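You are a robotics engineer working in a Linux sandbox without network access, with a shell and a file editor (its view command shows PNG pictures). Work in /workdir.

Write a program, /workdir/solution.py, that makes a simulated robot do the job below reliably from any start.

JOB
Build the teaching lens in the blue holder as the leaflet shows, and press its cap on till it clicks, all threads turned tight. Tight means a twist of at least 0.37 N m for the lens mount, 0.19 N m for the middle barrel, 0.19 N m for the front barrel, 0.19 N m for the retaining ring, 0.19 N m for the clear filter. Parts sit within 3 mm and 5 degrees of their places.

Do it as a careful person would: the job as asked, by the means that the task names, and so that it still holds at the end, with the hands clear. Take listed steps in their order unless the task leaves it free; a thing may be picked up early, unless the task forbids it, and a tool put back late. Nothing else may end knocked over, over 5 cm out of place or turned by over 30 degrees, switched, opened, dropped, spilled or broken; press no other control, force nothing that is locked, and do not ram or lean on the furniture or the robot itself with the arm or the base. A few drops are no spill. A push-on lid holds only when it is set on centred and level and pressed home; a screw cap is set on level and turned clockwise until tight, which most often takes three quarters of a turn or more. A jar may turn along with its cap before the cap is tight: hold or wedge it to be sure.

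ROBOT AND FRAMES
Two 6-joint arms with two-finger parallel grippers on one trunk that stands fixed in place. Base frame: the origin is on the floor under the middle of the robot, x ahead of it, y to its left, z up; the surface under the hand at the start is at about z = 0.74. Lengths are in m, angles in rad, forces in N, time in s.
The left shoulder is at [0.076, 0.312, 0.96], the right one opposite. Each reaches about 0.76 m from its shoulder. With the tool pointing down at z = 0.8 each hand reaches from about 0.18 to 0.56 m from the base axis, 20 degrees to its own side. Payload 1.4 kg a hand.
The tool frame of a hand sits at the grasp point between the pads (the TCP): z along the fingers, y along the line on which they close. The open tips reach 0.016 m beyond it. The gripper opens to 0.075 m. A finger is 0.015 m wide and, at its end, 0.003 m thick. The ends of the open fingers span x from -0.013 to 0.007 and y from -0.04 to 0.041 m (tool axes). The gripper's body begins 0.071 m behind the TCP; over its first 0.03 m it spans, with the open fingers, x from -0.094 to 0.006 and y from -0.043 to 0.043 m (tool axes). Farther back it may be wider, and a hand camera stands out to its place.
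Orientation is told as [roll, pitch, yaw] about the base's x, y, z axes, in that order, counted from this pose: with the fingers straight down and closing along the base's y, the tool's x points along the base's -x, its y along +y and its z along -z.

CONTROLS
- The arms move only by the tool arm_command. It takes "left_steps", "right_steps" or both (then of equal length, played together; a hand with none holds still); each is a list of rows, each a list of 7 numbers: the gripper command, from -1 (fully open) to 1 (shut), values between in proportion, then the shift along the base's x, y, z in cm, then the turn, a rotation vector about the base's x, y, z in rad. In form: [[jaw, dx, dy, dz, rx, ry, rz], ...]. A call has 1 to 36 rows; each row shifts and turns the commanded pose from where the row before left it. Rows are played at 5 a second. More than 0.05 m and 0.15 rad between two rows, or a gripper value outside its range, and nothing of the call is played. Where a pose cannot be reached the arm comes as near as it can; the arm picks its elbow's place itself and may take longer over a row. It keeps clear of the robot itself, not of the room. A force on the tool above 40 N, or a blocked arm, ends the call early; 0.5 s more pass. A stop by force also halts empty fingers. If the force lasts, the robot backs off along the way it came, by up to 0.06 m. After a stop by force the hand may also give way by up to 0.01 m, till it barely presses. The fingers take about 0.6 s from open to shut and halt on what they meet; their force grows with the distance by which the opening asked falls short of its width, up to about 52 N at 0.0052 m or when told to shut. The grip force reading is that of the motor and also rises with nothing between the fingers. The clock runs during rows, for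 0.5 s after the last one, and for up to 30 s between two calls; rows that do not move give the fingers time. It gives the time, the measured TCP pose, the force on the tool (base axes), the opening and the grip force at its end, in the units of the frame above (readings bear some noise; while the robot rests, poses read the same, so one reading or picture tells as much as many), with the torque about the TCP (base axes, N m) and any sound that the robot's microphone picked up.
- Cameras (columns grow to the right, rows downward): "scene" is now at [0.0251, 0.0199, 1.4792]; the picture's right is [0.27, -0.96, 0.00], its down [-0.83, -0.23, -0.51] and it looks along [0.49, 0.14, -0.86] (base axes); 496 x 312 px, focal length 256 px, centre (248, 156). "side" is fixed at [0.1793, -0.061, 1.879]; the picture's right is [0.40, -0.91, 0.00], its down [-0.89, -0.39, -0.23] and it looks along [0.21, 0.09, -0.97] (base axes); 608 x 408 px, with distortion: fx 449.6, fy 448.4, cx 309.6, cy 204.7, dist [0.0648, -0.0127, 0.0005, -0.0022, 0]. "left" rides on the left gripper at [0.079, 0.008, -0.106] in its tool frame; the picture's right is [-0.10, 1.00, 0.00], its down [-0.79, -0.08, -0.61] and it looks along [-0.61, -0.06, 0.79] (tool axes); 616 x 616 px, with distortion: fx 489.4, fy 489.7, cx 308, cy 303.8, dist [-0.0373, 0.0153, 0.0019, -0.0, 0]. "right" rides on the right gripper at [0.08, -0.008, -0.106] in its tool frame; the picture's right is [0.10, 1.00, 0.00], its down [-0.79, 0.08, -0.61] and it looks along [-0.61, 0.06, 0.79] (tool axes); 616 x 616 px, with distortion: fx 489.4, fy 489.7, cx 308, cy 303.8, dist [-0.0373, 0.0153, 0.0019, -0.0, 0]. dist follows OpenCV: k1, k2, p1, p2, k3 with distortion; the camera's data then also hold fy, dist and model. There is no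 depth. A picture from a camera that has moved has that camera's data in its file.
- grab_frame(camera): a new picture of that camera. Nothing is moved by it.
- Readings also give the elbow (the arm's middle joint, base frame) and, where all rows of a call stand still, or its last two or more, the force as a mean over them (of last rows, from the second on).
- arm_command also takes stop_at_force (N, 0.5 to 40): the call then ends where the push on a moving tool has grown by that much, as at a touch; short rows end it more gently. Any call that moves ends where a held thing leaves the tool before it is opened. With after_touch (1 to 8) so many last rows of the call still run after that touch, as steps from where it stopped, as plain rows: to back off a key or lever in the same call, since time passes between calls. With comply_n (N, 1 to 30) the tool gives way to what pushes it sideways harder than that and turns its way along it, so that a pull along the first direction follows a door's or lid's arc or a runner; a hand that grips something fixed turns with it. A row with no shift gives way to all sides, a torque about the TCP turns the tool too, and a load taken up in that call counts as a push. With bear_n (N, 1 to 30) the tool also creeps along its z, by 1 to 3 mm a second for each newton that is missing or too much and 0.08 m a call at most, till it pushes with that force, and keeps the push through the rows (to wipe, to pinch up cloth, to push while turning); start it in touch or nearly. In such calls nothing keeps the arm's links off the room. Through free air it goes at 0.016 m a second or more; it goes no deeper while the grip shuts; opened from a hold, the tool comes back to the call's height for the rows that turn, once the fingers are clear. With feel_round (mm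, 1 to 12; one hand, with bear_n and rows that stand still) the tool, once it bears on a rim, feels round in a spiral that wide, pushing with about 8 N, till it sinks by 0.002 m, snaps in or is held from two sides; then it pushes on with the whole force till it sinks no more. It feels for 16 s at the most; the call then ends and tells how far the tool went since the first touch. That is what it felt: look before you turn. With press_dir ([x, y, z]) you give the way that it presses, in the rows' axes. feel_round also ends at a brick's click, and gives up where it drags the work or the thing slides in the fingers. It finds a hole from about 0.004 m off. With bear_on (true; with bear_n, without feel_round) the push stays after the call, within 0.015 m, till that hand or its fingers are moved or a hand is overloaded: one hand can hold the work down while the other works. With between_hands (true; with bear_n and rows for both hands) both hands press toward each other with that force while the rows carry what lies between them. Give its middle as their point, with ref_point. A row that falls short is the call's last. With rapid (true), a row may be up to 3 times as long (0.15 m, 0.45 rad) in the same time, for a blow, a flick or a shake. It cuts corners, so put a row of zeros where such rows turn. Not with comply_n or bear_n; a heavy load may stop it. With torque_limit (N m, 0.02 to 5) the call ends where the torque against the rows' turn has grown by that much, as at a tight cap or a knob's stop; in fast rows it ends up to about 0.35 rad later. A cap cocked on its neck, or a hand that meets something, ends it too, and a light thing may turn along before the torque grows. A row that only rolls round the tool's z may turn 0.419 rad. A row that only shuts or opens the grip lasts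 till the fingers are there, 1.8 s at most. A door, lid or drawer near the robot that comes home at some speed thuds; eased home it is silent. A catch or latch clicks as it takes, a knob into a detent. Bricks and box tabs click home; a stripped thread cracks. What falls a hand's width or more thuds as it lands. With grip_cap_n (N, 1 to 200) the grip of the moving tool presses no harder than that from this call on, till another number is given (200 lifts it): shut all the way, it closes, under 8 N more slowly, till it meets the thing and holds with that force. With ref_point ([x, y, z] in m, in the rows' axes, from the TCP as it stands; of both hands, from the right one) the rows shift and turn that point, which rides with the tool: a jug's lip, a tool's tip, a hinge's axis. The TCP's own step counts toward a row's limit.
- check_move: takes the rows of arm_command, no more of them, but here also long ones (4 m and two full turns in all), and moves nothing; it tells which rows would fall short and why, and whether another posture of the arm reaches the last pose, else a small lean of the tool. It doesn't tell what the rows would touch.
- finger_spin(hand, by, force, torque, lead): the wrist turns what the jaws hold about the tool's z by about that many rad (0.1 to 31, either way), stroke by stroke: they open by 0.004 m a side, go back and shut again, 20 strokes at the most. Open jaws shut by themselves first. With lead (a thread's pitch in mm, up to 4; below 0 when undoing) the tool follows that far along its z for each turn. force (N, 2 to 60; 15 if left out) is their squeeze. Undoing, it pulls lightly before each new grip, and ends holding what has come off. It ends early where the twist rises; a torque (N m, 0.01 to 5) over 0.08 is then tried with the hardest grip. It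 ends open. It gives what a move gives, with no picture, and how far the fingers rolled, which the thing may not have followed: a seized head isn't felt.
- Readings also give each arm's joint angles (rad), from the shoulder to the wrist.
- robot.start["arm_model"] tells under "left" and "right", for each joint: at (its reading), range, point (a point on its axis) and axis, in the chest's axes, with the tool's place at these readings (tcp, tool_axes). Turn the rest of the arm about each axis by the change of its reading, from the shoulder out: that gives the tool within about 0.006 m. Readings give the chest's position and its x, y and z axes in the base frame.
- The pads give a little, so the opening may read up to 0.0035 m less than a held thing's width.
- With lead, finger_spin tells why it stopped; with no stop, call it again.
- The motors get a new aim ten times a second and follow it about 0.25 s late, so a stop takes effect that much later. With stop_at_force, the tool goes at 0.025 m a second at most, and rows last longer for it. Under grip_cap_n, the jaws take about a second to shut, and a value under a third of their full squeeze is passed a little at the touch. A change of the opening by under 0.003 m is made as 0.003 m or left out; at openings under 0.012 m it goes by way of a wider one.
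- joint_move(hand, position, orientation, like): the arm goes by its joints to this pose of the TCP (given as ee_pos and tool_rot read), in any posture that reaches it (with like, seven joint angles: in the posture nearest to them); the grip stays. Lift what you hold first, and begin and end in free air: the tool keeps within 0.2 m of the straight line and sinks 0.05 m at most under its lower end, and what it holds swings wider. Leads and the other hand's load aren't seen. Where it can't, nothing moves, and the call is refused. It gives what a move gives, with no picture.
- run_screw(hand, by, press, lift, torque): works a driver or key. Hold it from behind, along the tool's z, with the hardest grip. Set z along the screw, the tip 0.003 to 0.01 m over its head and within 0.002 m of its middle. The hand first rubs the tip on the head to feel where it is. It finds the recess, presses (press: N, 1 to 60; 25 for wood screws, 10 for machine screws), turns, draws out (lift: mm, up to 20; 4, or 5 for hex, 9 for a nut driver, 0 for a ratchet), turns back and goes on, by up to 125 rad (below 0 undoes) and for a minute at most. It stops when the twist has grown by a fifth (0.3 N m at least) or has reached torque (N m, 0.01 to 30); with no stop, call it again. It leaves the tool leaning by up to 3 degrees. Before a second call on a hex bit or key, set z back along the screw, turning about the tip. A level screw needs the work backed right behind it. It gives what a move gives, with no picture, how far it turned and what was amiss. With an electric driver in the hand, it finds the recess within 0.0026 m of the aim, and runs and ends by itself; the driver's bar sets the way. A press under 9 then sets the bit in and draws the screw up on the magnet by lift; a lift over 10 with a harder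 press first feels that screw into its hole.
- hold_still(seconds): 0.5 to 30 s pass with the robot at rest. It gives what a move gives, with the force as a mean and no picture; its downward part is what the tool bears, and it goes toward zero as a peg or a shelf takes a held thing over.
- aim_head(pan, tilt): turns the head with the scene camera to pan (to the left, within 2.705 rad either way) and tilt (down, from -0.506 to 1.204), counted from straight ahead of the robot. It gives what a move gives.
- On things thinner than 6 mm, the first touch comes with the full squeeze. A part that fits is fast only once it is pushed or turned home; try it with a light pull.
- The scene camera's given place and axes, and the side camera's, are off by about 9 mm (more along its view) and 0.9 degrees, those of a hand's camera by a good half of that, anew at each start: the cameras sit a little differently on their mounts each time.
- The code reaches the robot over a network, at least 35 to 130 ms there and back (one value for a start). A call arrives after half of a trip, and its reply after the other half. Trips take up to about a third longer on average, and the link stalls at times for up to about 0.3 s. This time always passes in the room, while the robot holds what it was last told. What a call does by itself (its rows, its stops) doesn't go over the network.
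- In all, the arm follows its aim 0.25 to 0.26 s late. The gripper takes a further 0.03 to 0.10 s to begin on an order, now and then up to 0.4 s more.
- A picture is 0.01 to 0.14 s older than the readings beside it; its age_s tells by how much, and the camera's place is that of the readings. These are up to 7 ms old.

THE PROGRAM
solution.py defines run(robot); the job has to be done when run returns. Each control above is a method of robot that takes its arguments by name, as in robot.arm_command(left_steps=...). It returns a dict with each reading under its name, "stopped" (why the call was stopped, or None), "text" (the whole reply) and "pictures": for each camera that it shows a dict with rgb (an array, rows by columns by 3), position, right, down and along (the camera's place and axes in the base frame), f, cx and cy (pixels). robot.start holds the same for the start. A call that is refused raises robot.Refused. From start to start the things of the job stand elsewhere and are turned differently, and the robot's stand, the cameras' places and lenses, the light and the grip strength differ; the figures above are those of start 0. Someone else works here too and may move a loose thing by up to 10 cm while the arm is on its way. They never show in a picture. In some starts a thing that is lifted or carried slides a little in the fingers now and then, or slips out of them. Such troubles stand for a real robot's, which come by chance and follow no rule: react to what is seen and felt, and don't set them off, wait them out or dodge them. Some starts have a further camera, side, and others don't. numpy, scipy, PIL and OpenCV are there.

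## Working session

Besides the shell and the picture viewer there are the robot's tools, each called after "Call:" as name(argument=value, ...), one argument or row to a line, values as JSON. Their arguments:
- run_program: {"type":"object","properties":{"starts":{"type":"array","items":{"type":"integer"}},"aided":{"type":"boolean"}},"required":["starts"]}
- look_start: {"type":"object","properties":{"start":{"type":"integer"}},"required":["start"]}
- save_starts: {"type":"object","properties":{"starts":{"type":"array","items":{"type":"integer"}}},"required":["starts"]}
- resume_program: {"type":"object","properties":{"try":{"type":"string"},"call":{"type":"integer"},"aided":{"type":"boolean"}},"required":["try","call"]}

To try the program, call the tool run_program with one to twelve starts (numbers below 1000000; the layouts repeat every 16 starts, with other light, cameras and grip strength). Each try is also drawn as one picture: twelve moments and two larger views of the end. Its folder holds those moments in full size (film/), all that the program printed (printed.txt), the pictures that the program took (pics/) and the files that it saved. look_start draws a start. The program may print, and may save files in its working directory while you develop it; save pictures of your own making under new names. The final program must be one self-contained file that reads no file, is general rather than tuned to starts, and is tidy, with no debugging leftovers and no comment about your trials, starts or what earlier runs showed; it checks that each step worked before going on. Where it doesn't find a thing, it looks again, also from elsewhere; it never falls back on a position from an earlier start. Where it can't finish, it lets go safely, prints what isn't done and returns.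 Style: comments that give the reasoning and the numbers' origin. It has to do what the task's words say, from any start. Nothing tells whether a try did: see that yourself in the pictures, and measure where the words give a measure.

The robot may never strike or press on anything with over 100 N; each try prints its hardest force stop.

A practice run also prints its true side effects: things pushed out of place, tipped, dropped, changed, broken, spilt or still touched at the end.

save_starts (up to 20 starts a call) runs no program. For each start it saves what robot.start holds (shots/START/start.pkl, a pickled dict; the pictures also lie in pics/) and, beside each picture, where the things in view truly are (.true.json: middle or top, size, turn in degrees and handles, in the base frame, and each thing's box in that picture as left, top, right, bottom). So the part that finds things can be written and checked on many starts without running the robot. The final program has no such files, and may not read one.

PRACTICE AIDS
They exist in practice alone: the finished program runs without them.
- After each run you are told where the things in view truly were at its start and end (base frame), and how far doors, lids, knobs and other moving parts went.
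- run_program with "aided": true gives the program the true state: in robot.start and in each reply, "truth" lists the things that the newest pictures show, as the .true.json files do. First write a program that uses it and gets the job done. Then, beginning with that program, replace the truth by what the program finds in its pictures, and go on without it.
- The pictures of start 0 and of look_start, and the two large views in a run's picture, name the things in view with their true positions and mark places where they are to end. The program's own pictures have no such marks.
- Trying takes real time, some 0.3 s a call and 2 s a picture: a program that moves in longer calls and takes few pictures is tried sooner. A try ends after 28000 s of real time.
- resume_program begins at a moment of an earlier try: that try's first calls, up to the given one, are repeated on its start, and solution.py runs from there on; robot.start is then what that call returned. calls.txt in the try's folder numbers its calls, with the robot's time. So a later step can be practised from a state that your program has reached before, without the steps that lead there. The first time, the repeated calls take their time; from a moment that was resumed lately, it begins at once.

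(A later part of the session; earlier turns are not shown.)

```bash
cd /workdir; cat src/d_rig.py src/e_hand.py src/f_plan.py
```

```text
# ----------------------------------------------------------------------------------------------
# Calibration: where the hands and the things truly are
# ----------------------------------------------------------------------------------------------

class Rig:
    """The motors' readings are degrees off, so one Kalman filter learns both arms' errors together
    with the places of the things on the table, from every picture of a hand camera. Per arm: joint
    zeros, camera mount, shift and turn of the arm's foot, sag of the four loaded joints, and a small
    slack (play, whatever else is left) that holds only near the posture of the last picture."""

    ZEROS, MOUNT, FOOT, SAG, SLACK = (np.arange(a, b) for a, b in ((0, 6), (6, 12), (12, 18), (18, 22), (22, 28)))
    SLACK_SPREAD = np.array([0.0006, 0.0009, 0.0006, 0.002, 0.002, 0.002])
    SPREAD = np.r_[[0.045] * 6, MOUNT_SPREAD, 0.015, 0.008, 0.008, [0.012] * 3,
                   0.0015, 0.0015, 0.005, 0.005, SLACK_SPREAD]
    USUAL_SAG = 0.0014, 0, 0.007, 0.006  # rad per N m

    def __init__(self):
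        self.x, self.C = np.zeros(56 + 2 * len(THINGS)), np.eye(56 + 2 * len(THINGS))
        self.first = {"left": 0, "right": 28}
        self.last_posture = {side: np.zeros(6) for side in SIDES}
        for side in SIDES:
            self.forget(side)

    def forget(self, side):
        self.reset(self.first[side] + np.arange(28), 0.0, np.diag(self.SPREAD ** 2))
        self.x[self.first[side] + self.SAG] = self.USUAL_SAG

    def slots(self, thing):
        return 56 + 2 * THINGS.index(thing) + np.arange(2)

    def place(self, thing):
        return np.r_[self.x[self.slots(thing)], TABLE]

    def reset(self, slots, mean, covariance):
        self.x[slots] = mean
        self.C[slots, :] = self.C[:, slots] = 0
        self.C[np.ix_(slots, slots)] = covariance

    def put(self, thing, place, spread):
        self.reset(self.slots(thing), place[:2], np.eye(2) * spread ** 2)

    def mount(self, side):
        return mount_with(side, self.x[self.first[side] + self.MOUNT])

    def slack_share(self, side, q):
        return math.exp(-norm(q - self.last_posture[side]) / 0.6)

    def chain(self, side, q):
        """The arm's chain at the motor angles q, its loads, and the tool's true pose."""
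        x = self.x[self.first[side]:]
        loads = Chain(side, q).loads()[1:5]
        chain = Chain(side, q + x[self.ZEROS] + np.r_[0, x[self.SAG] * loads, 0])
        foot, slack = x[self.FOOT], x[self.SLACK] * self.slack_share(side, q)
        lean, origin = rot(foot[3:]), shoulder(side)
        return chain, loads, origin + lean @ (chain.p - origin) + foot[:3] + slack[:3], rot(slack[3:]) @ lean @ chain.R

    def tool(self, side, q):
        return self.chain(side, q)[2:]

    def motors_for(self, side, p, R):
        """The motor angles that bring the tool truly to p, R; None where it can't get there."""
        x, origin = self.x[self.first[side]:], shoulder(side)
        foot, q, sag, slack = x[self.FOOT], None, np.zeros(6), np.zeros(6)
        lean = rot(foot[3:])
        for _ in range(2):
            if q is not None:
                slack = x[self.SLACK] * self.slack_share(side, q)
            q = inverse(side, origin + lean.T @ (p - slack[:3] - foot[:3] - origin), lean.T @ rot(-slack[3:]) @ R)
            if q is None:
                return None
            q = q - x[self.ZEROS]
            sag[1:5] = x[self.SAG] * Chain(side, q - sag).loads()[1:5]
            q = q - sag
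        return q

    def new_posture(self, side, q):
        """Before a picture: the slack is forgotten as far as the arm has moved. Any move at all may
        take up the gears' play anew."""
        keep = self.slack_share(side, q) * (0.8 if norm(q - self.last_posture[side]) > 0.001 else 1)
        slots = self.first[side] + self.SLACK
        self.x[slots] *= keep
        self.C[slots, :] *= keep
        self.C[:, slots] *= keep
        self.C[slots, slots] += (1 - keep ** 2) * self.SLACK_SPREAD ** 2
        self.last_posture[side] = q

    def camera(self, side, q):
        """The camera's true pose, and how it (shift, turn) depends on the filter's state."""
        chain, loads, p, R = self.chain(side, q)
        place, axes = self.mount(side)
        eye, first = p + R @ place, self.first[side]
        joints = chain.jacobian(chain.p + chain.R @ place)
        J = np.zeros((6, len(self.x)))
        J[:, first + self.ZEROS] = joints
        J[:, first + self.SAG] = joints[:, 1:5] * loads
        J[:, first + self.MOUNT] = np.kron(np.eye(2), R)
        for slots, pivot in ((self.FOOT, shoulder(side)), (self.SLACK, p)):
            J[:, first + slots] = np.block([[np.eye(3), -skew(eye - pivot)], [np.zeros((3, 3)), np.eye(3)]])
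        return eye, R @ axes, J

    def expect(self, side, q, thing):
        """Foot and axis of an upright thing in the camera's frame, and their dependence on the state."""
        eye, axes, J = self.camera(side, q)
        ray = self.place(thing) - eye
        G = np.vstack([axes.T @ (skew(ray) @ J[3:] - J[:3]), -frame_of(axes[2])[:, :2].T @ axes.T @ J[3:]])
        G[:3, self.slots(thing)] = axes.T[:, :2]
        return axes.T @ ray, axes[2], G

    def learn(self, side, q, thing, fit, height):
        """Takes in a fit whose edges lie about this high above the foot, unless it contradicts what
        is known (chi-square over 30 with five degrees of freedom)."""
        F, middle = frame_of(fit.axis)[:, :2], fit.foot + fit.axis * height
        # Besides the grain, the shapes are good to about 0.15 mm, 0.3 % in size and 0.25 degrees.
        floor = np.diag([0.00015 ** 2] * 3 + [0.0045 ** 2] * 2)
        floor[:3, :3] += np.outer(middle, middle) * 0.003 ** 2
        lever = np.eye(5)
        lever[:3, 3:] = skew(fit.axis * height) @ F
        noise = np.linalg.inv(0.3 * fit.information + np.diag([1e2] * 3 + [1] * 2)) + lever @ floor @ lever.T
        before = self.x.copy()
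        for _ in range(2):
            foot, axis, G = self.expect(side, q, thing)
            miss = np.r_[fit.foot - foot, F.T @ np.cross(axis, fit.axis)] + G @ (self.x - before)
            spread = np.linalg.inv(G @ self.C @ G.T + noise)
            gain = self.C @ G.T @ spread
            self.x = before + gain @ miss
        if miss @ spread @ miss > 30:
            self.x = before
            return False
        self.C = self.C - gain @ G @ self.C
        self.C = (self.C + self.C.T) / 2
        return True


# ----------------------------------------------------------------------------------------------
# Moving a hand
# ----------------------------------------------------------------------------------------------

STIFFNESS = np.array([85.0, 85, 85, 10, 10, 10])  # N m per rad by which a joint trails its command


class Trouble(Exception):
    """A step did not go as it should."""


class DeadEnd(Exception):
    """Trying again would not help."""


class Hand:
    """One arm, moved in true coordinates. Rows count from the last commanded pose, so that pose is
    kept track of (in the motors' terms); bias is what is added to make up for the joints' friction."""

    def __init__(self, job, side):
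        self.job, self.rig, self.side = job, job.rig, side
        self.command = self.reading()
        self.bias = np.zeros(6)
        self.jaw = -1.0
        self.load = None  # the part in the fingers
        self.grasp = None  # its foot and axis in the tool's frame

    def read(self, name):
        return np.array(self.job.last[f"{self.side}_{name}"])

    def reading(self):
        return self.read("ee_pos"), Rotation.from_euler("xyz", self.read("tool_rot")).as_matrix() @ DOWN

    def joints(self):
        """The pose reading is less noisy than the joint readings, so the angles are taken from it."""
        q = inverse(self.side, *self.reading())
        return self.read("joint angles")[[0, 1, 3, 4, 5, 6]] if q is None else q

    def pose(self):
        return self.rig.tool(self.side, self.joints())

    def reaches(self, p, R, elbow=0.5):
        return in_range(self.rig.motors_for(self.side, p, R), elbow)

    def send(self, rows, **options):
        """Returns why these rows were not played to their end, or None."""
        reply = self.job.call("arm_command", **{f"{self.side}_steps": [[float(v) for v in row] for row in rows]},
                              **options)
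        return reply["stopped"] or next((key for key in reply if "out of reach" in key), None)

    def play(self, poses, push=0.0, **options):
        """Plays these true poses, one a row, pressing down with push newtons: each joint is asked
        on by as much as it yields to that force. Returns why the arm stopped early, or None."""
        steps, (p0, R0) = [], self.command
        q0 = inverse(self.side, p0, R0)
        for p, R in poses:
            q = self.rig.motors_for(self.side, p, R)
            if q is None:
                raise Trouble(f"the {self.side} hand can't reach {p.round(3)}")
            chain = Chain(self.side, q)
            chain = Chain(self.side, q - chain.jacobian(chain.p)[2] * push / STIFFNESS)
            p, R = chain.p + self.bias[:3], rot(self.bias[3:]) @ chain.R
            # Joints that go faster than 0.15 rad a row leave the arm swaying when the call ends.
            steps += line(p0, R0, p, R, 0.048, 0.145, 1 if q0 is None else np.abs(q - q0).max() / 0.15)
            p0, R0, q0 = p, R, q
        while steps:
            batch, steps = [self.command] + steps[:36], steps[36:]
            rows = [[self.jaw, *(100 * (b[0] - a[0])), *rotvec(b[1] @ a[1].T)] for a, b in zip(batch, batch[1:])]
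            self.command, why = batch[-1], self.send(rows, **options)
            if why:
                self.job.resync()
                return why
        return None

    def move(self, poses, push=0.0):
        why = self.play(poses, push)
        if why:
            raise Trouble(why)

    def go(self, p, R, step=0.012):
        self.move(line(*self.pose(), p, R, step, 0.12) + [(p, R)])

    def settle(self, p, R, point=np.zeros(3), within=0.0004, tries=3):
        """Goes to a pose nearby and corrects the command till this point of the tool rests in place."""
        if norm(self.pose()[0] - p) > 0.003:
            self.move([(p, R)] * 2)
        for _ in range(tries):
            now, axes = self.pose()
            miss, lean = p + R @ point - now - axes @ point, rotvec(R @ axes.T)
            if norm(miss[:2]) < within and abs(miss[2]) < 2 * within + 0.0004 and norm(lean) < 20 * within:
                return
            self.bias += 0.8 * np.r_[miss - np.cross(lean, R @ point), lean]
            self.move([(p, R)] * 2)

    def set_jaws(self, opening):
        """On rubber the fingers overshoot and come back, which stops the call as if the part were lost."""
        self.jaw = jaw_command(opening)
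        if self.send([[self.jaw, 0, 0, 0, 0, 0, 0]]):
            self.job.call("hold_still", seconds=0.5)
            self.job.resync()

    def grip(self, part, foot, firm=False, axis=UP, radius=None):
        """Shuts the fingers across a part's axis. To carry it they shut by only 1.8 mm more than its
        width, which gives about 15 N (rubber needs 3 mm and goes oval with more)."""
        width = 2 * (radius or part.wall)
        self.set_jaws(0 if firm else width - (0.003 if part.soft else 0.0018))
        p, R = self.pose()
        self.load, self.grasp = part, (R.T @ (foot - p), R.T @ axis)
        if abs(self.read("opening") - width) > 0.005:
            raise Trouble(f"the fingers did not shut on the {part.name} as they should")

    def take(self, part, foot, yaw, tilt):
        """Grips a part that stands between the open fingers. An arm that its friction holds may creep
        on while they shut, and fingers that end too low would meet the lens, so the height is checked."""
        p, R = grip_pose(part, foot, yaw, tilt)
        for tries_left in (2, 1, 0):
            self.settle(p, R, within=0.0007)
            self.grip(part, foot)
            if abs(self.pose()[0][2] - p[2]) < 0.002 or not tries_left:
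                return
            self.let_go()

    def tip_height(self):
        """How high above the held part's foot the fingers end."""
        return float(((FINGER[2:5] - self.grasp[0]) @ self.grasp[1]).min())

    def let_go(self):
        """Takes the push off, so that the hand does not spring, and opens the fingers."""
        self.bias = np.zeros(6)
        self.play([self.pose()] * 2)
        self.set_jaws(jaw_gap(self.load.wall))
        self.load = None

    def held(self):
        """Foot and axis of the part in the fingers."""
        p, R = self.pose()
        return p + R @ self.grasp[0], R @ self.grasp[1]

    def pose_to_hold(self, foot, yaw):
        """The tool pose that has the held part upright with its foot at this place."""
        R = aim(0, 0.4)
        R = rot(between(R @ self.grasp[1], UP)) @ R
        R = turn(yaw - yaw_of(R)) @ R
        return foot - R @ self.grasp[0], R


def jaw_command(opening):
    return 1 - 2 * opening / WIDE_OPEN


def jaw_gap(radius):
    """The opening with which to come at a part: 6.5 mm to spare on either side."""
    return min(WIDE_OPEN, 2 * radius + 0.013)


def line(p0, R0, p1, R1, step, angle, count=1):
    """Poses on the straight way from one pose to another, without the first."""
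    w = rotvec(R1 @ R0.T)
    n = max(1, math.ceil(max(norm(p1 - p0) / step, norm(w) / angle, count)))
    return [(p0 + (p1 - p0) * k / n, rot(w * k / n) @ R0) for k in range(1, n + 1)]


# ----------------------------------------------------------------------------------------------
# Keeping clear of things
# ----------------------------------------------------------------------------------------------

FLOOR = TABLE + 0.044  # the top of the tallest part: hands travel above it, whatever stands there
STAND_FRONT, STAND_TOP = 0.175, 0.86  # the robot's own stand
PAD = np.array([-0.001, 0, 0.008])  # the middle of the fingers' ends: a held part's axis goes through it
# Cross-sections of a finger in mm: z, x from, x to, thickness.
FINGER_SECTIONS = [(15, -8, 6, 3), (8, -13, 6, 4), (0, -18, 6.5, 5), (-7, -23, 6.5, 6), (-14, -28, 7, 7.5),
                   (-24, -35, 7, 11.5), (-35, -43, 7, 15.5), (-47, -60, 8, 20), (-60, -94, 8, 26), (-71, -94, 8, 26)]
FINGER_POINTS = np.array([(x, y, z) for z, x0, x1, thick in FINGER_SECTIONS for y in (0, thick)
                          for x in np.linspace(x0, x1, 2 + int((x1 - x0) / 14))]) * MM
# Balls (x, y, z, radius; mm) that cover the rails, the gripper's body, the camera and its stalk.
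BODY_BALLS = np.array([(x, y, -78, 10) for x in (-88, -58, -28, 0) for y in (-36, -12, 12, 36)]
                      + [(-44, 0, z, 33) for z in (-100, -130, -160, -190)]
                      + [(x, 0, -106, 9) for x in (0, 15, 30, 45, 60)]
                      + [(x, y, z, r) for x, z, r in ((80, -108, 12), (91, -121, 14)) for y in (-12, 12)]) * MM


def tip_depth(tilt):
    """How far the fingers' lowest corner lies below PAD."""
    corners = FINGER[2:5] - PAD
    return float(np.max(corners[:, 0] * math.sin(tilt) + corners[:, 2] * math.cos(tilt)))


def grip_pose(part, foot, yaw, tilt):
    """The tool pose for gripping an upright part. A hand that leans far grips higher up, to keep its
    camera off the table."""
    R = aim(yaw, tilt)
    tip = max(part.tip, min(part.shape.height - 0.008, 0.1 * (tilt - 0.8)))
    return foot + UP * (tip + tip_depth(tilt)) - R @ PAD, R


def hand_balls(side, p, R, opening, load=None):
    """Balls (x, y, z, radius) that cover the hand, the forearm and what is held (points in the
    tool's frame)."""
    finger = FINGER_POINTS + [0, opening / 2, 0]
    points = np.vstack([finger, finger * [1, -1, 1]] + ([] if load is None else [load]))
    balls = np.vstack([np.column_stack([points, np.zeros(len(points))]), BODY_BALLS])
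    balls[:, :3] = balls[:, :3] @ R.T + p
    q = inverse(side, p, R)
    if q is None:
        return balls
    chain = Chain(side, q)
    elbow, wrist, last = chain.points[2:5]
    motor = last + 0.06 * SIDES[side] * chain.axes[4]
    arm = [motor] + [wrist + (elbow - wrist) * k / 6 for k in range(7)]
    return np.vstack([balls, np.column_stack([arm, np.full(len(arm), 0.045)])])


def corner_distance(out, over):
    return np.where((out > 0) & (over > 0), np.hypot(out, over), np.maximum(out, over))


def gap_to_posts(balls, posts):
    """The least distance to upright cylinders (x, y, radius, top); negative inside."""
    if not len(posts):
        return 1.0
    posts = np.array(posts)
    out = np.hypot(balls[:, :1] - posts[:, 0], balls[:, 1:2] - posts[:, 1]) - posts[:, 2]
    over = balls[:, 2:3] - posts[:, 3]
    return float((corner_distance(out, over) - balls[:, 3:]).min())


def gap_to_stand(balls):
    return float((corner_distance(balls[:, 0] - STAND_FRONT, balls[:, 2] - STAND_TOP) - balls[:, 3]).min())


def lowest(balls):
    return float((balls[:, 2] - balls[:, 3]).min())
```

```bash
cd /workdir; cat src/g_bench.py src/h_planner.py
```

```text
# ----------------------------------------------------------------------------------------------
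# Looking
# ----------------------------------------------------------------------------------------------

class Record:
    """How well a loose part is known. The leaflet's drawings can pass for parts, but only poorly or
    from one place, so a record is sure when the part has fitted well and from two places."""

    def __init__(self):
        self.score, self.eyes, self.sure = 0.0, [], False

    def note(self, score, eye):
        if all(norm(eye - other) > 0.07 for other in self.eyes):
            self.eyes.append(eye)
        self.score = max(self.score, score)
        self.sure = self.sure or len(self.eyes) > 1 and self.score > 0.55


class Bench:
    """What is known of the table, and the looking that keeps it up to date."""

    def __init__(self, robot):
        self.robot, self.last = robot, robot.start
        self.rig = Rig()
        self.hands = {side: Hand(self, side) for side in SIDES}
        self.loose = {}  # the records of the parts that have a place on the table
        self.dropped = set()  # parts that may not stand on their feet
        self.built = []
        self.stack = HOLDER.shape
        self.heard = ""

    def call(self, name, **arguments):
        reply = getattr(self.robot, name)(**arguments)
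        self.heard += str(reply.get("heard", ""))
        if "clock" in reply:
            self.last = reply
        return reply

    def resync(self):
        """A stop sets the commands of both arms to their measured poses."""
        for hand in self.hands.values():
            hand.command, hand.bias = hand.reading(), np.zeros(6)

    def hand_for(self, place):
        """The hand that looks at this place."""
        return self.hands["left" if place[1] > -0.1 else "right"]

    def note_standing(self, part, foot, spread):
        self.rig.put(part, foot, spread)
        self.loose[part] = Record()
        self.loose[part].sure = True
        self.dropped.discard(part)

    def lose(self, part, place):
        """Notes that a part has left the fingers above this place, and may lie anyhow."""
        self.rig.put(part, place, 0.03)
        self.loose.pop(part, None)
        self.dropped.add(part)

    def picture(self, hand):
        """A view from the hand at rest. Its pose is taken from the same readings that steer the
        arm, since the place given with the picture differs from them by a millimetre."""
        for _ in range(4):
            before = hand.read("ee_pos")
            self.call("hold_still", seconds=0.5)
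            if norm(hand.read("ee_pos") - before) < 0.0005:
                break
        view = View(self.call("grab_frame", camera=hand.side)["pictures"][hand.side])
        view.q = hand.joints()
        self.rig.new_posture(hand.side, view.q)
        return view

    def shape_of(self, thing):
        return self.stack if thing is HOLDER else thing.shape

    def block_hand(self, hand, view):
        place, axes = self.rig.mount(hand.side)
        view.blocked[:] = 0
        block_gripper(view, (place, axes), float(hand.read("opening")))
        if hand.load:
            view.block((hull_points(hand.load.shape, *hand.grasp) - place) @ axes, 4)

    def measure_load(self, hand, view):
        """Finds the part between the fingers, farther afield if it has slid."""
        part, (place, axes) = hand.load, self.rig.mount(hand.side)
        opening, shape = float(hand.read("opening")), part.shape
        if part.soft:
            shape = shape.squashed(axes[1], min(1.0, opening / (2 * part.wall)))
        view.blocked[:] = 0
        foot, axis = axes.T @ (hand.grasp[0] - place), axes.T @ hand.grasp[1]
        fits = [find(shape, view, foot, axis, 14, 0.03, 0.06)]
        if fits[0] is None or fits[0].score < 0.5:
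            fits += [find(shape, view, foot, rot(axes[1] * swing) @ axis, 50, 0.1, 0.1) for swing in (-0.15, 0, 0.15)]
        fit = max(filter(None, fits), key=lambda fit: fit.score, default=None)
        say('  load', part.name, fit and ('score %.2f' % fit.score, len(fits), ((place + axes @ fit.foot - hand.grasp[0]) * 1e3).round(1).tolist(), np.degrees(np.cross(hand.grasp[1], axes @ fit.axis)).round(1).tolist()))  # DEV
        if fit is None or fit.score < (0.35 if hand.read("finger_force") > 2 else 0.45) or opening < 1.2 * part.wall:
            raise Trouble(f"the {part.name} is not in the fingers")
        hand.grasp = place + axes @ fit.foot, axes @ fit.axis

    def take_in(self, hand, view, thing, fit):
        X = edge_points(self.shape_of(thing), view, fit.foot, fit.axis)[0]
        return len(X) > 0 and self.rig.learn(hand.side, view.q, thing, fit, float(np.mean((X - fit.foot) @ fit.axis)))

    def look(self, hand, view=None, seen=(), only=None):
        """Finds the known things where they are expected, nearest first since they hide one
        another, and learns from them. Returns their fits, with those already seen."""
        view, seen, rig = view or self.picture(hand), dict(seen), self.rig
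        self.block_hand(hand, view)
        eye = rig.camera(hand.side, view.q)[0]
        for thing in only or sorted([HOLDER, *self.loose], key=lambda thing: norm(rig.place(thing) - eye)):
            shape = self.shape_of(thing)
            foot, axis, G = rig.expect(hand.side, view.q, thing)
            if foot[2] < 0.03 or norm(foot) > 0.45:
                continue
            X, _, _, _, share = edge_points(shape, view, foot, axis)
            if thing not in seen and len(X) > 30 and share > (0.2 if thing is HOLDER and self.built else 0.55):
                middle = X.mean(0)
                F = frame_of(middle / norm(middle))
                A = F.T @ np.hstack([np.eye(3), -skew(middle - foot) @ frame_of(axis)[:, :2]]) @ G
                doubt = 3 * np.sqrt(np.diag(A @ rig.C @ A.T)) / norm(middle)
                reach = int(np.clip(max(doubt[:2]) * view.f[0], 7, 100))
                fit = find(shape, view, foot, axis, reach, min(doubt[2], 0.1))
                if (fit is not None and fit.score > 0.4
                        and (reach < 20 or thing is HOLDER or has_colour(thing, view, fit.foot, fit.axis))
                        and self.take_in(hand, view, thing, fit)):
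                    seen[thing] = fit
                elif share > 0.8 and thing in self.loose and (not fit or fit.score < 0.3 or self.loose[thing].score < 0.6):
                    self.loose[thing] = Record()
                if thing is HOLDER or thing not in seen: say('  seen' if thing in seen else '  MISS', thing.name, fit and ('score %.2f share %.2f' % (fit.score, share), ((fit.foot + fit.axis * ((middle - foot) @ axis) - foot - axis * ((middle - foot) @ axis)) * 1e3).round(1).tolist()))  # DEV
            if thing in seen:
                foot, axis = seen[thing].foot, seen[thing].axis
                if thing in self.loose:
                    self.loose[thing].note(seen[thing].score, eye)
            view.block(hull_points(shape, foot, axis), 3)
        return seen

    def scan(self, hand, view=None):
        """Like look, but also tells the parts in the picture by shape and colour alone, so that new,
        moved and mistaken ones are put right."""
        view, rig = view or self.picture(hand), self.rig
        seen = self.look(hand, view)
        self.block_hand(hand, view)
        view.block(hull_points(self.stack, *rig.expect(hand.side, view.q, HOLDER)[:2]), 4)
        eye, axes, _ = rig.camera(hand.side, view.q)
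        wanted = [part for part in KIT if part not in self.built and part is not hand.load]
        for part, fit in list(sightings(wanted, view, (eye, axes))):
            foot, old = eye + axes @ fit.foot, self.loose.get(part, Record())
            beside = [other for other in self.loose if norm((rig.place(other) - foot)[:2])
                      < 0.7 * (other.shape.radius + part.shape.radius)]
            if any(other in seen and (other is part or seen[other].evidence > fit.evidence) for other in beside):
                continue
            if part not in beside and fit.score < old.score + 0.05 * old.sure:
                continue
            if any(self.loose[other].score > fit.score for other in beside if other not in seen and other is not part):
                continue
            say('  NEW', part.name, '%.2f' % fit.score, foot.round(3), 'was %.2f' % old.score, [o.name for o in beside] or '')  # DEV
            for other in beside:
                del self.loose[other]
                seen.pop(other, None)
            rig.put(part, foot, 0.02)
            self.loose[part] = Record()
            view.blocked[:] = 0
            if self.take_in(hand, view, part, fit):
                seen[part] = fit
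                self.loose[part].note(fit.score, eye)
            else: say('  (not on table)')  # DEV
        return seen

    def place_on_lens(self, hand, view, part):
        """The part's foot and lean, if it shows on the lens: on its axis, else perched on its top."""
        self.block_hand(hand, view)
        base, up, _ = self.rig.expect(hand.side, view.q, HOLDER)
        # The lens's own edges are left out, or its top would pass for the part.
        for pixel in edge_points(self.stack, view, base, up, 1.0)[1]:
            cv2.circle(view.blocked, tuple(pixel.round().astype(int).tolist()), 2, 1, -1)
        top = max(self.stack.height, part.seat)
        leaning = [rot(frame_of(up) @ heading(a) * 0.2) @ up for a in np.arange(6) * math.pi / 3]
        for guesses in ([(z, up, 10, 0.0) for z in np.arange(part.seat, top + 0.005, 0.004)],
                        [(top, axis, 45, 0.06, 0.1) for axis in [up] + leaning]):
            fits = []
            for z, *guess in guesses:
                shape = Shape(np.vstack([part.shape.rings, self.stack.rings - np.array([0, 0, z, z]) / MM]),
                              part.shape.edges)
                shape.radius, shape.height = part.shape.radius, part.shape.height
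                fits.append(find(shape, view, base + up * z, *guess))
            fits = [fit for fit in fits if fit and fit.score > 0.5 and (fit.foot - base) @ up > part.seat - 0.0025]
            if fits:
                fit = max(fits, key=lambda fit: fit.evidence)
                break
        else:
            return None
        # A picture tells directions better than distances, so the ray to the part's top is cut with
        # the axis, provided that it passes near.
        rim = fit.foot + fit.axis * part.shape.height
        A = np.column_stack([up, -rim / norm(rim)])
        cut = np.linalg.lstsq(A, -base, rcond=None)[0]
        offset = self.rig.camera(hand.side, view.q)[1] @ (fit.foot - base)
        if norm(A @ cut + base) < 0.002 and abs(norm(rim) - cut[1]) < 0.005:
            offset = UP * (cut[0] - part.shape.height)
        say('  on lens', part.name, 'score %.2f z %.1f aside %.1f lean %.1f depth %.1f' % (fit.score, offset[2] * 1e3, norm(A @ cut + base) * 1e3, math.degrees(norm(between(up, fit.axis))), (norm(rim) - cut[1]) * 1e3), (offset * 1e3).round(1))  # DEV
        return self.rig.place(HOLDER) + offset, norm(between(up, fit.axis))


# ----------------------------------------------------------------------------------------------
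# Planning ways and grips
# ----------------------------------------------------------------------------------------------

PARK = {side: (np.array([0.24, 0.52 * s, 0.96]), aim(0.6 * s, 0)) for side, s in SIDES.items()}
RELAY_TILTS = np.r_[np.arange(0.35, 0.8, 0.08), np.arange(0.8, 1.05, 0.03)]


def lens_height(part):
    """The height of the lens when it is this part's turn."""
    return max([HOLDER.shape.height] + [p.seat + p.shape.height for p in KIT[:KIT.index(part)]])


def clear_height(side, p, R):
    """How far a gripping pose has to rise for the hand and its part to be above all parts."""
    return FLOOR + 0.014 - min(TABLE, lowest(hand_balls(side, p, R, WIDE_OPEN)))


class Planner(Bench):
    def posts(self, without=(), top=0.0):
        """What stands on the table, as upright cylinders; the lens at least as tall as top."""
        x, y, _ = self.rig.place(HOLDER)
        posts = [(x, y, 0.044, TABLE + 0.024), (x, y, 0.03, TABLE + max(top, self.stack.height))]
        posts += [(x, y + d, 0.016, TABLE + 0.009) for d in (-0.055, 0.055)]  # the holder's two tabs
        return posts + [(*self.rig.place(part)[:2], part.shape.radius, TABLE + part.shape.height)
                        for part in self.loose if part not in without]

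    def travel_gap(self, hand, p, R):
        load = hull_points(hand.load.shape, *hand.grasp)[::2] if hand.load else None
        balls = hand_balls(hand.side, p, R, 2 * hand.load.wall if hand.load else WIDE_OPEN, load)
        return min(gap_to_posts(balls, self.posts()[1:2]), gap_to_stand(balls), lowest(balls) - FLOOR + 0.006)

    def route(self, hand, start, goal):
        """Corners of the shortest way found above the parts and clear of the lens, or None. It keeps
        18 mm off if it can, else 8 mm; less only near an end that is itself nearer."""
        ends = [(p, self.travel_gap(hand, p, R) - 0.002) for p, R in (start, goal)]

        def detours(p, R):
            out, corners = heading(bearing(hand.side, p)), []
            for z in [p[2]] + [z for z in np.arange(0.83, 1.0, 0.025) if z > p[2]]:
                for shift in (0 * out, -0.07 * out, -0.14 * out, 0.07 * np.cross(UP, out), -0.07 * np.cross(UP, out)):
                    if hand.reaches(np.r_[p[:2], z] + shift, R, 0.36):
                        corners.append((np.r_[p[:2], z] + shift, R))
            return corners

        def free(a, b, clearance):
            poses = line(*a, *b, 0.012, 0.1)
            for p, R in poses[2::4] + poses[::4] + poses[1::2]:
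                need = min([clearance] + [gap + 0.2 * norm(p - end) for end, gap in ends])
                if self.travel_gap(hand, p, R) < need or not hand.reaches(p, R, 0.36):
                    return False
            return True

        if free(start, goal, 0.018):
            return [goal]
        for clearance in (0.018, 0.008):
            firsts = [corner for corner in detours(*start) if free(start, corner, clearance)]
            lasts = [corner for corner in detours(*goal) if free(corner, goal, clearance)]
            ways = [[start, a, b, goal] for a in firsts for b in lasts]
            for way in sorted(ways, key=lambda way: sum(norm(a[0] - b[0]) for a, b in zip(way, way[1:]))):
                if free(way[1], way[2], clearance):
                    return way[1:]
        return None

    def travel(self, hand, p, R):
        """Moves a hand through free air. Only one arm works at a time; the other waits aside."""
        other = self.hands["left" if hand.side == "right" else "right"]
        if p is not PARK[hand.side][0] and norm(other.pose()[0] - PARK[other.side][0]) > 0.06:
            self.travel(other, *PARK[other.side])
        start = hand.pose()
        corners = self.route(hand, start, (p, R))
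        if corners is None:
            raise Trouble(f"no free way for the {hand.side} hand to {p.round(3)}")
        hand.bias = np.zeros(6)
        poses = []
        for a, b in zip([start] + corners, corners):
            poses += line(*a, *b, 0.03, 0.12) + [b]  # a still row, so that the corner isn't cut
        hand.move(poses + [(p, R)])

    def viewpoint(self, hand, target, yaw, tilt, distance):
        """The tool pose from which the target shows in the free upper part of the picture."""
        R = aim(yaw, tilt)
        place, axes = self.rig.mount(hand.side)
        ray = axes @ [0, -0.33, 1]
        return target - R @ (place + ray / norm(ray) * distance), R

    def go_to_see(self, hand, target, swing=0.0, tilt=-0.3, distance=0.34):
        """Brings the camera to look at a place, as steeply as the arm allows. False if it can't."""
        hand.jaw = -1.0
        for tilt in np.arange(tilt, 0.75, 0.1):
            pose = self.viewpoint(hand, target, bearing(hand.side, target) + swing, tilt, distance)
            if hand.reaches(*pose) and self.travel_gap(hand, *pose) > 0.03 and self.route(hand, hand.pose(), pose):
                self.travel(hand, *pose)
                return True
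        return False

    def grip_gap(self, hand, p, R, opening, posts):
        """The room around the open hand on its way down to a grip; negative if that's out of reach."""
        balls = hand_balls(hand.side, p, R, opening)
        body = balls[balls[:, 3] > 0]
        if not (lowest(body) > TABLE + 0.001 and hand.reaches(p, R, 0.45)
                and hand.reaches(p + UP * clear_height(hand.side, p, R), R, 0.4)):
            return -1.0
        # The arm is modelled more coarsely than the fingers, so stand and lens get a wider berth.
        return min(gap_to_stand(balls) - 0.005, gap_to_posts(body, posts[1:2]) - 0.008,
                   *(gap_to_posts(balls + [0, 0, z, 0], posts) for z in (0, 0.015)))

    def best_grip(self, hand, part, foot, tilts, posts, room=0.003):
        """(cost, yaw, tilt) of the best way to take a part, or None. Wanted: 12 mm of room, the
        first of the tilts, the hand in line with the arm, and the elbow not nearly straight."""
        grips = []
        for rank, tilt in enumerate(tilts):
            for swing in sorted(np.arange(-1.5, 1.51, 0.15), key=abs):
                cost = 0.2 * abs(swing) + 0.1 * rank
                if grips and cost >= min(grips)[0]:
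                    break
                yaw = bearing(hand.side, foot) + swing
                pose = grip_pose(part, foot, yaw, tilt)
                gap = self.grip_gap(hand, *pose, jaw_gap(part.wall), posts)
                if gap > room:
                    elbow = self.rig.motors_for(hand.side, *pose)[2]
                    grips.append((cost + 100 * max(0.0, 0.012 - gap) + 2 * max(0.0, 0.7 - elbow), yaw, tilt))
        return min(grips, default=None)

    def building_tilts(self, part):
        """Tilts with which the left hand can bring this part onto the lens and turn it there."""
        hand, place = self.hands["left"], self.rig.place(HOLDER)
        swing = 0.6 if part.fit == "thread" else 0
        for tilt in np.arange(0.42, 0.7, 0.04):
            if all(hand.reaches(*grip_pose(part, place + UP * (lens_height(part) + 0.015), bearing("left", place) + s,
                                           tilt), 0.65) for s in (-swing, swing)):
                break
        return [tilt, tilt + 0.05, tilt + 0.1]

    def relay_grips(self, part, posts, room=0.003):
        """(cost, yaw, tilt, side) for each hand that can take the part at all, the best first."""
        foot = self.rig.place(part)
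        grips = [(self.best_grip(hand, part, foot, RELAY_TILTS, posts, room), side) for side, hand in self.hands.items()]
        return sorted((*grip, side) for grip, side in grips if grip)

    def free_spot(self, hand, part, tilt, away_from=None):
        """A place and yaw where this hand can set the part down, such that the left one can take it
        up when its turn comes. It keeps to x < 0.56, well in front of the leaflet."""
        left, now, then = self.hands["left"], self.posts([part]), self.posts([part], lens_height(part))
        spots = []
        for x in np.arange(0.28, 0.56, 0.02):
            for y in np.arange(-0.2, 0.6, 0.02):
                spot = np.array([x, y, TABLE])
                room = gap_to_posts(np.array([[x, y, TABLE, part.shape.radius]]), now)
                far = max(norm((spot - shoulder(side))[:2]) for side in ("left", hand.side))
                if room > 0.018 and far < 0.55 and (away_from is None or norm(spot - away_from) > 0.22):
                    spots.append((norm(spot - self.rig.place(part)) * 0.5 + 2 * max(0.0, far - 0.47)
                                  + 6 * max(0.0, 0.05 - room), x, y))
        tilts = self.building_tilts(part)[:1]
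        for _, x, y in sorted(spots):
            spot = np.array([x, y, TABLE])
            down = self.best_grip(hand, part, spot, [tilt], now, 0.008)
            if down and self.best_grip(left, part, spot, tilts, then, 0.008):
                return spot, down[1]
        return None
```

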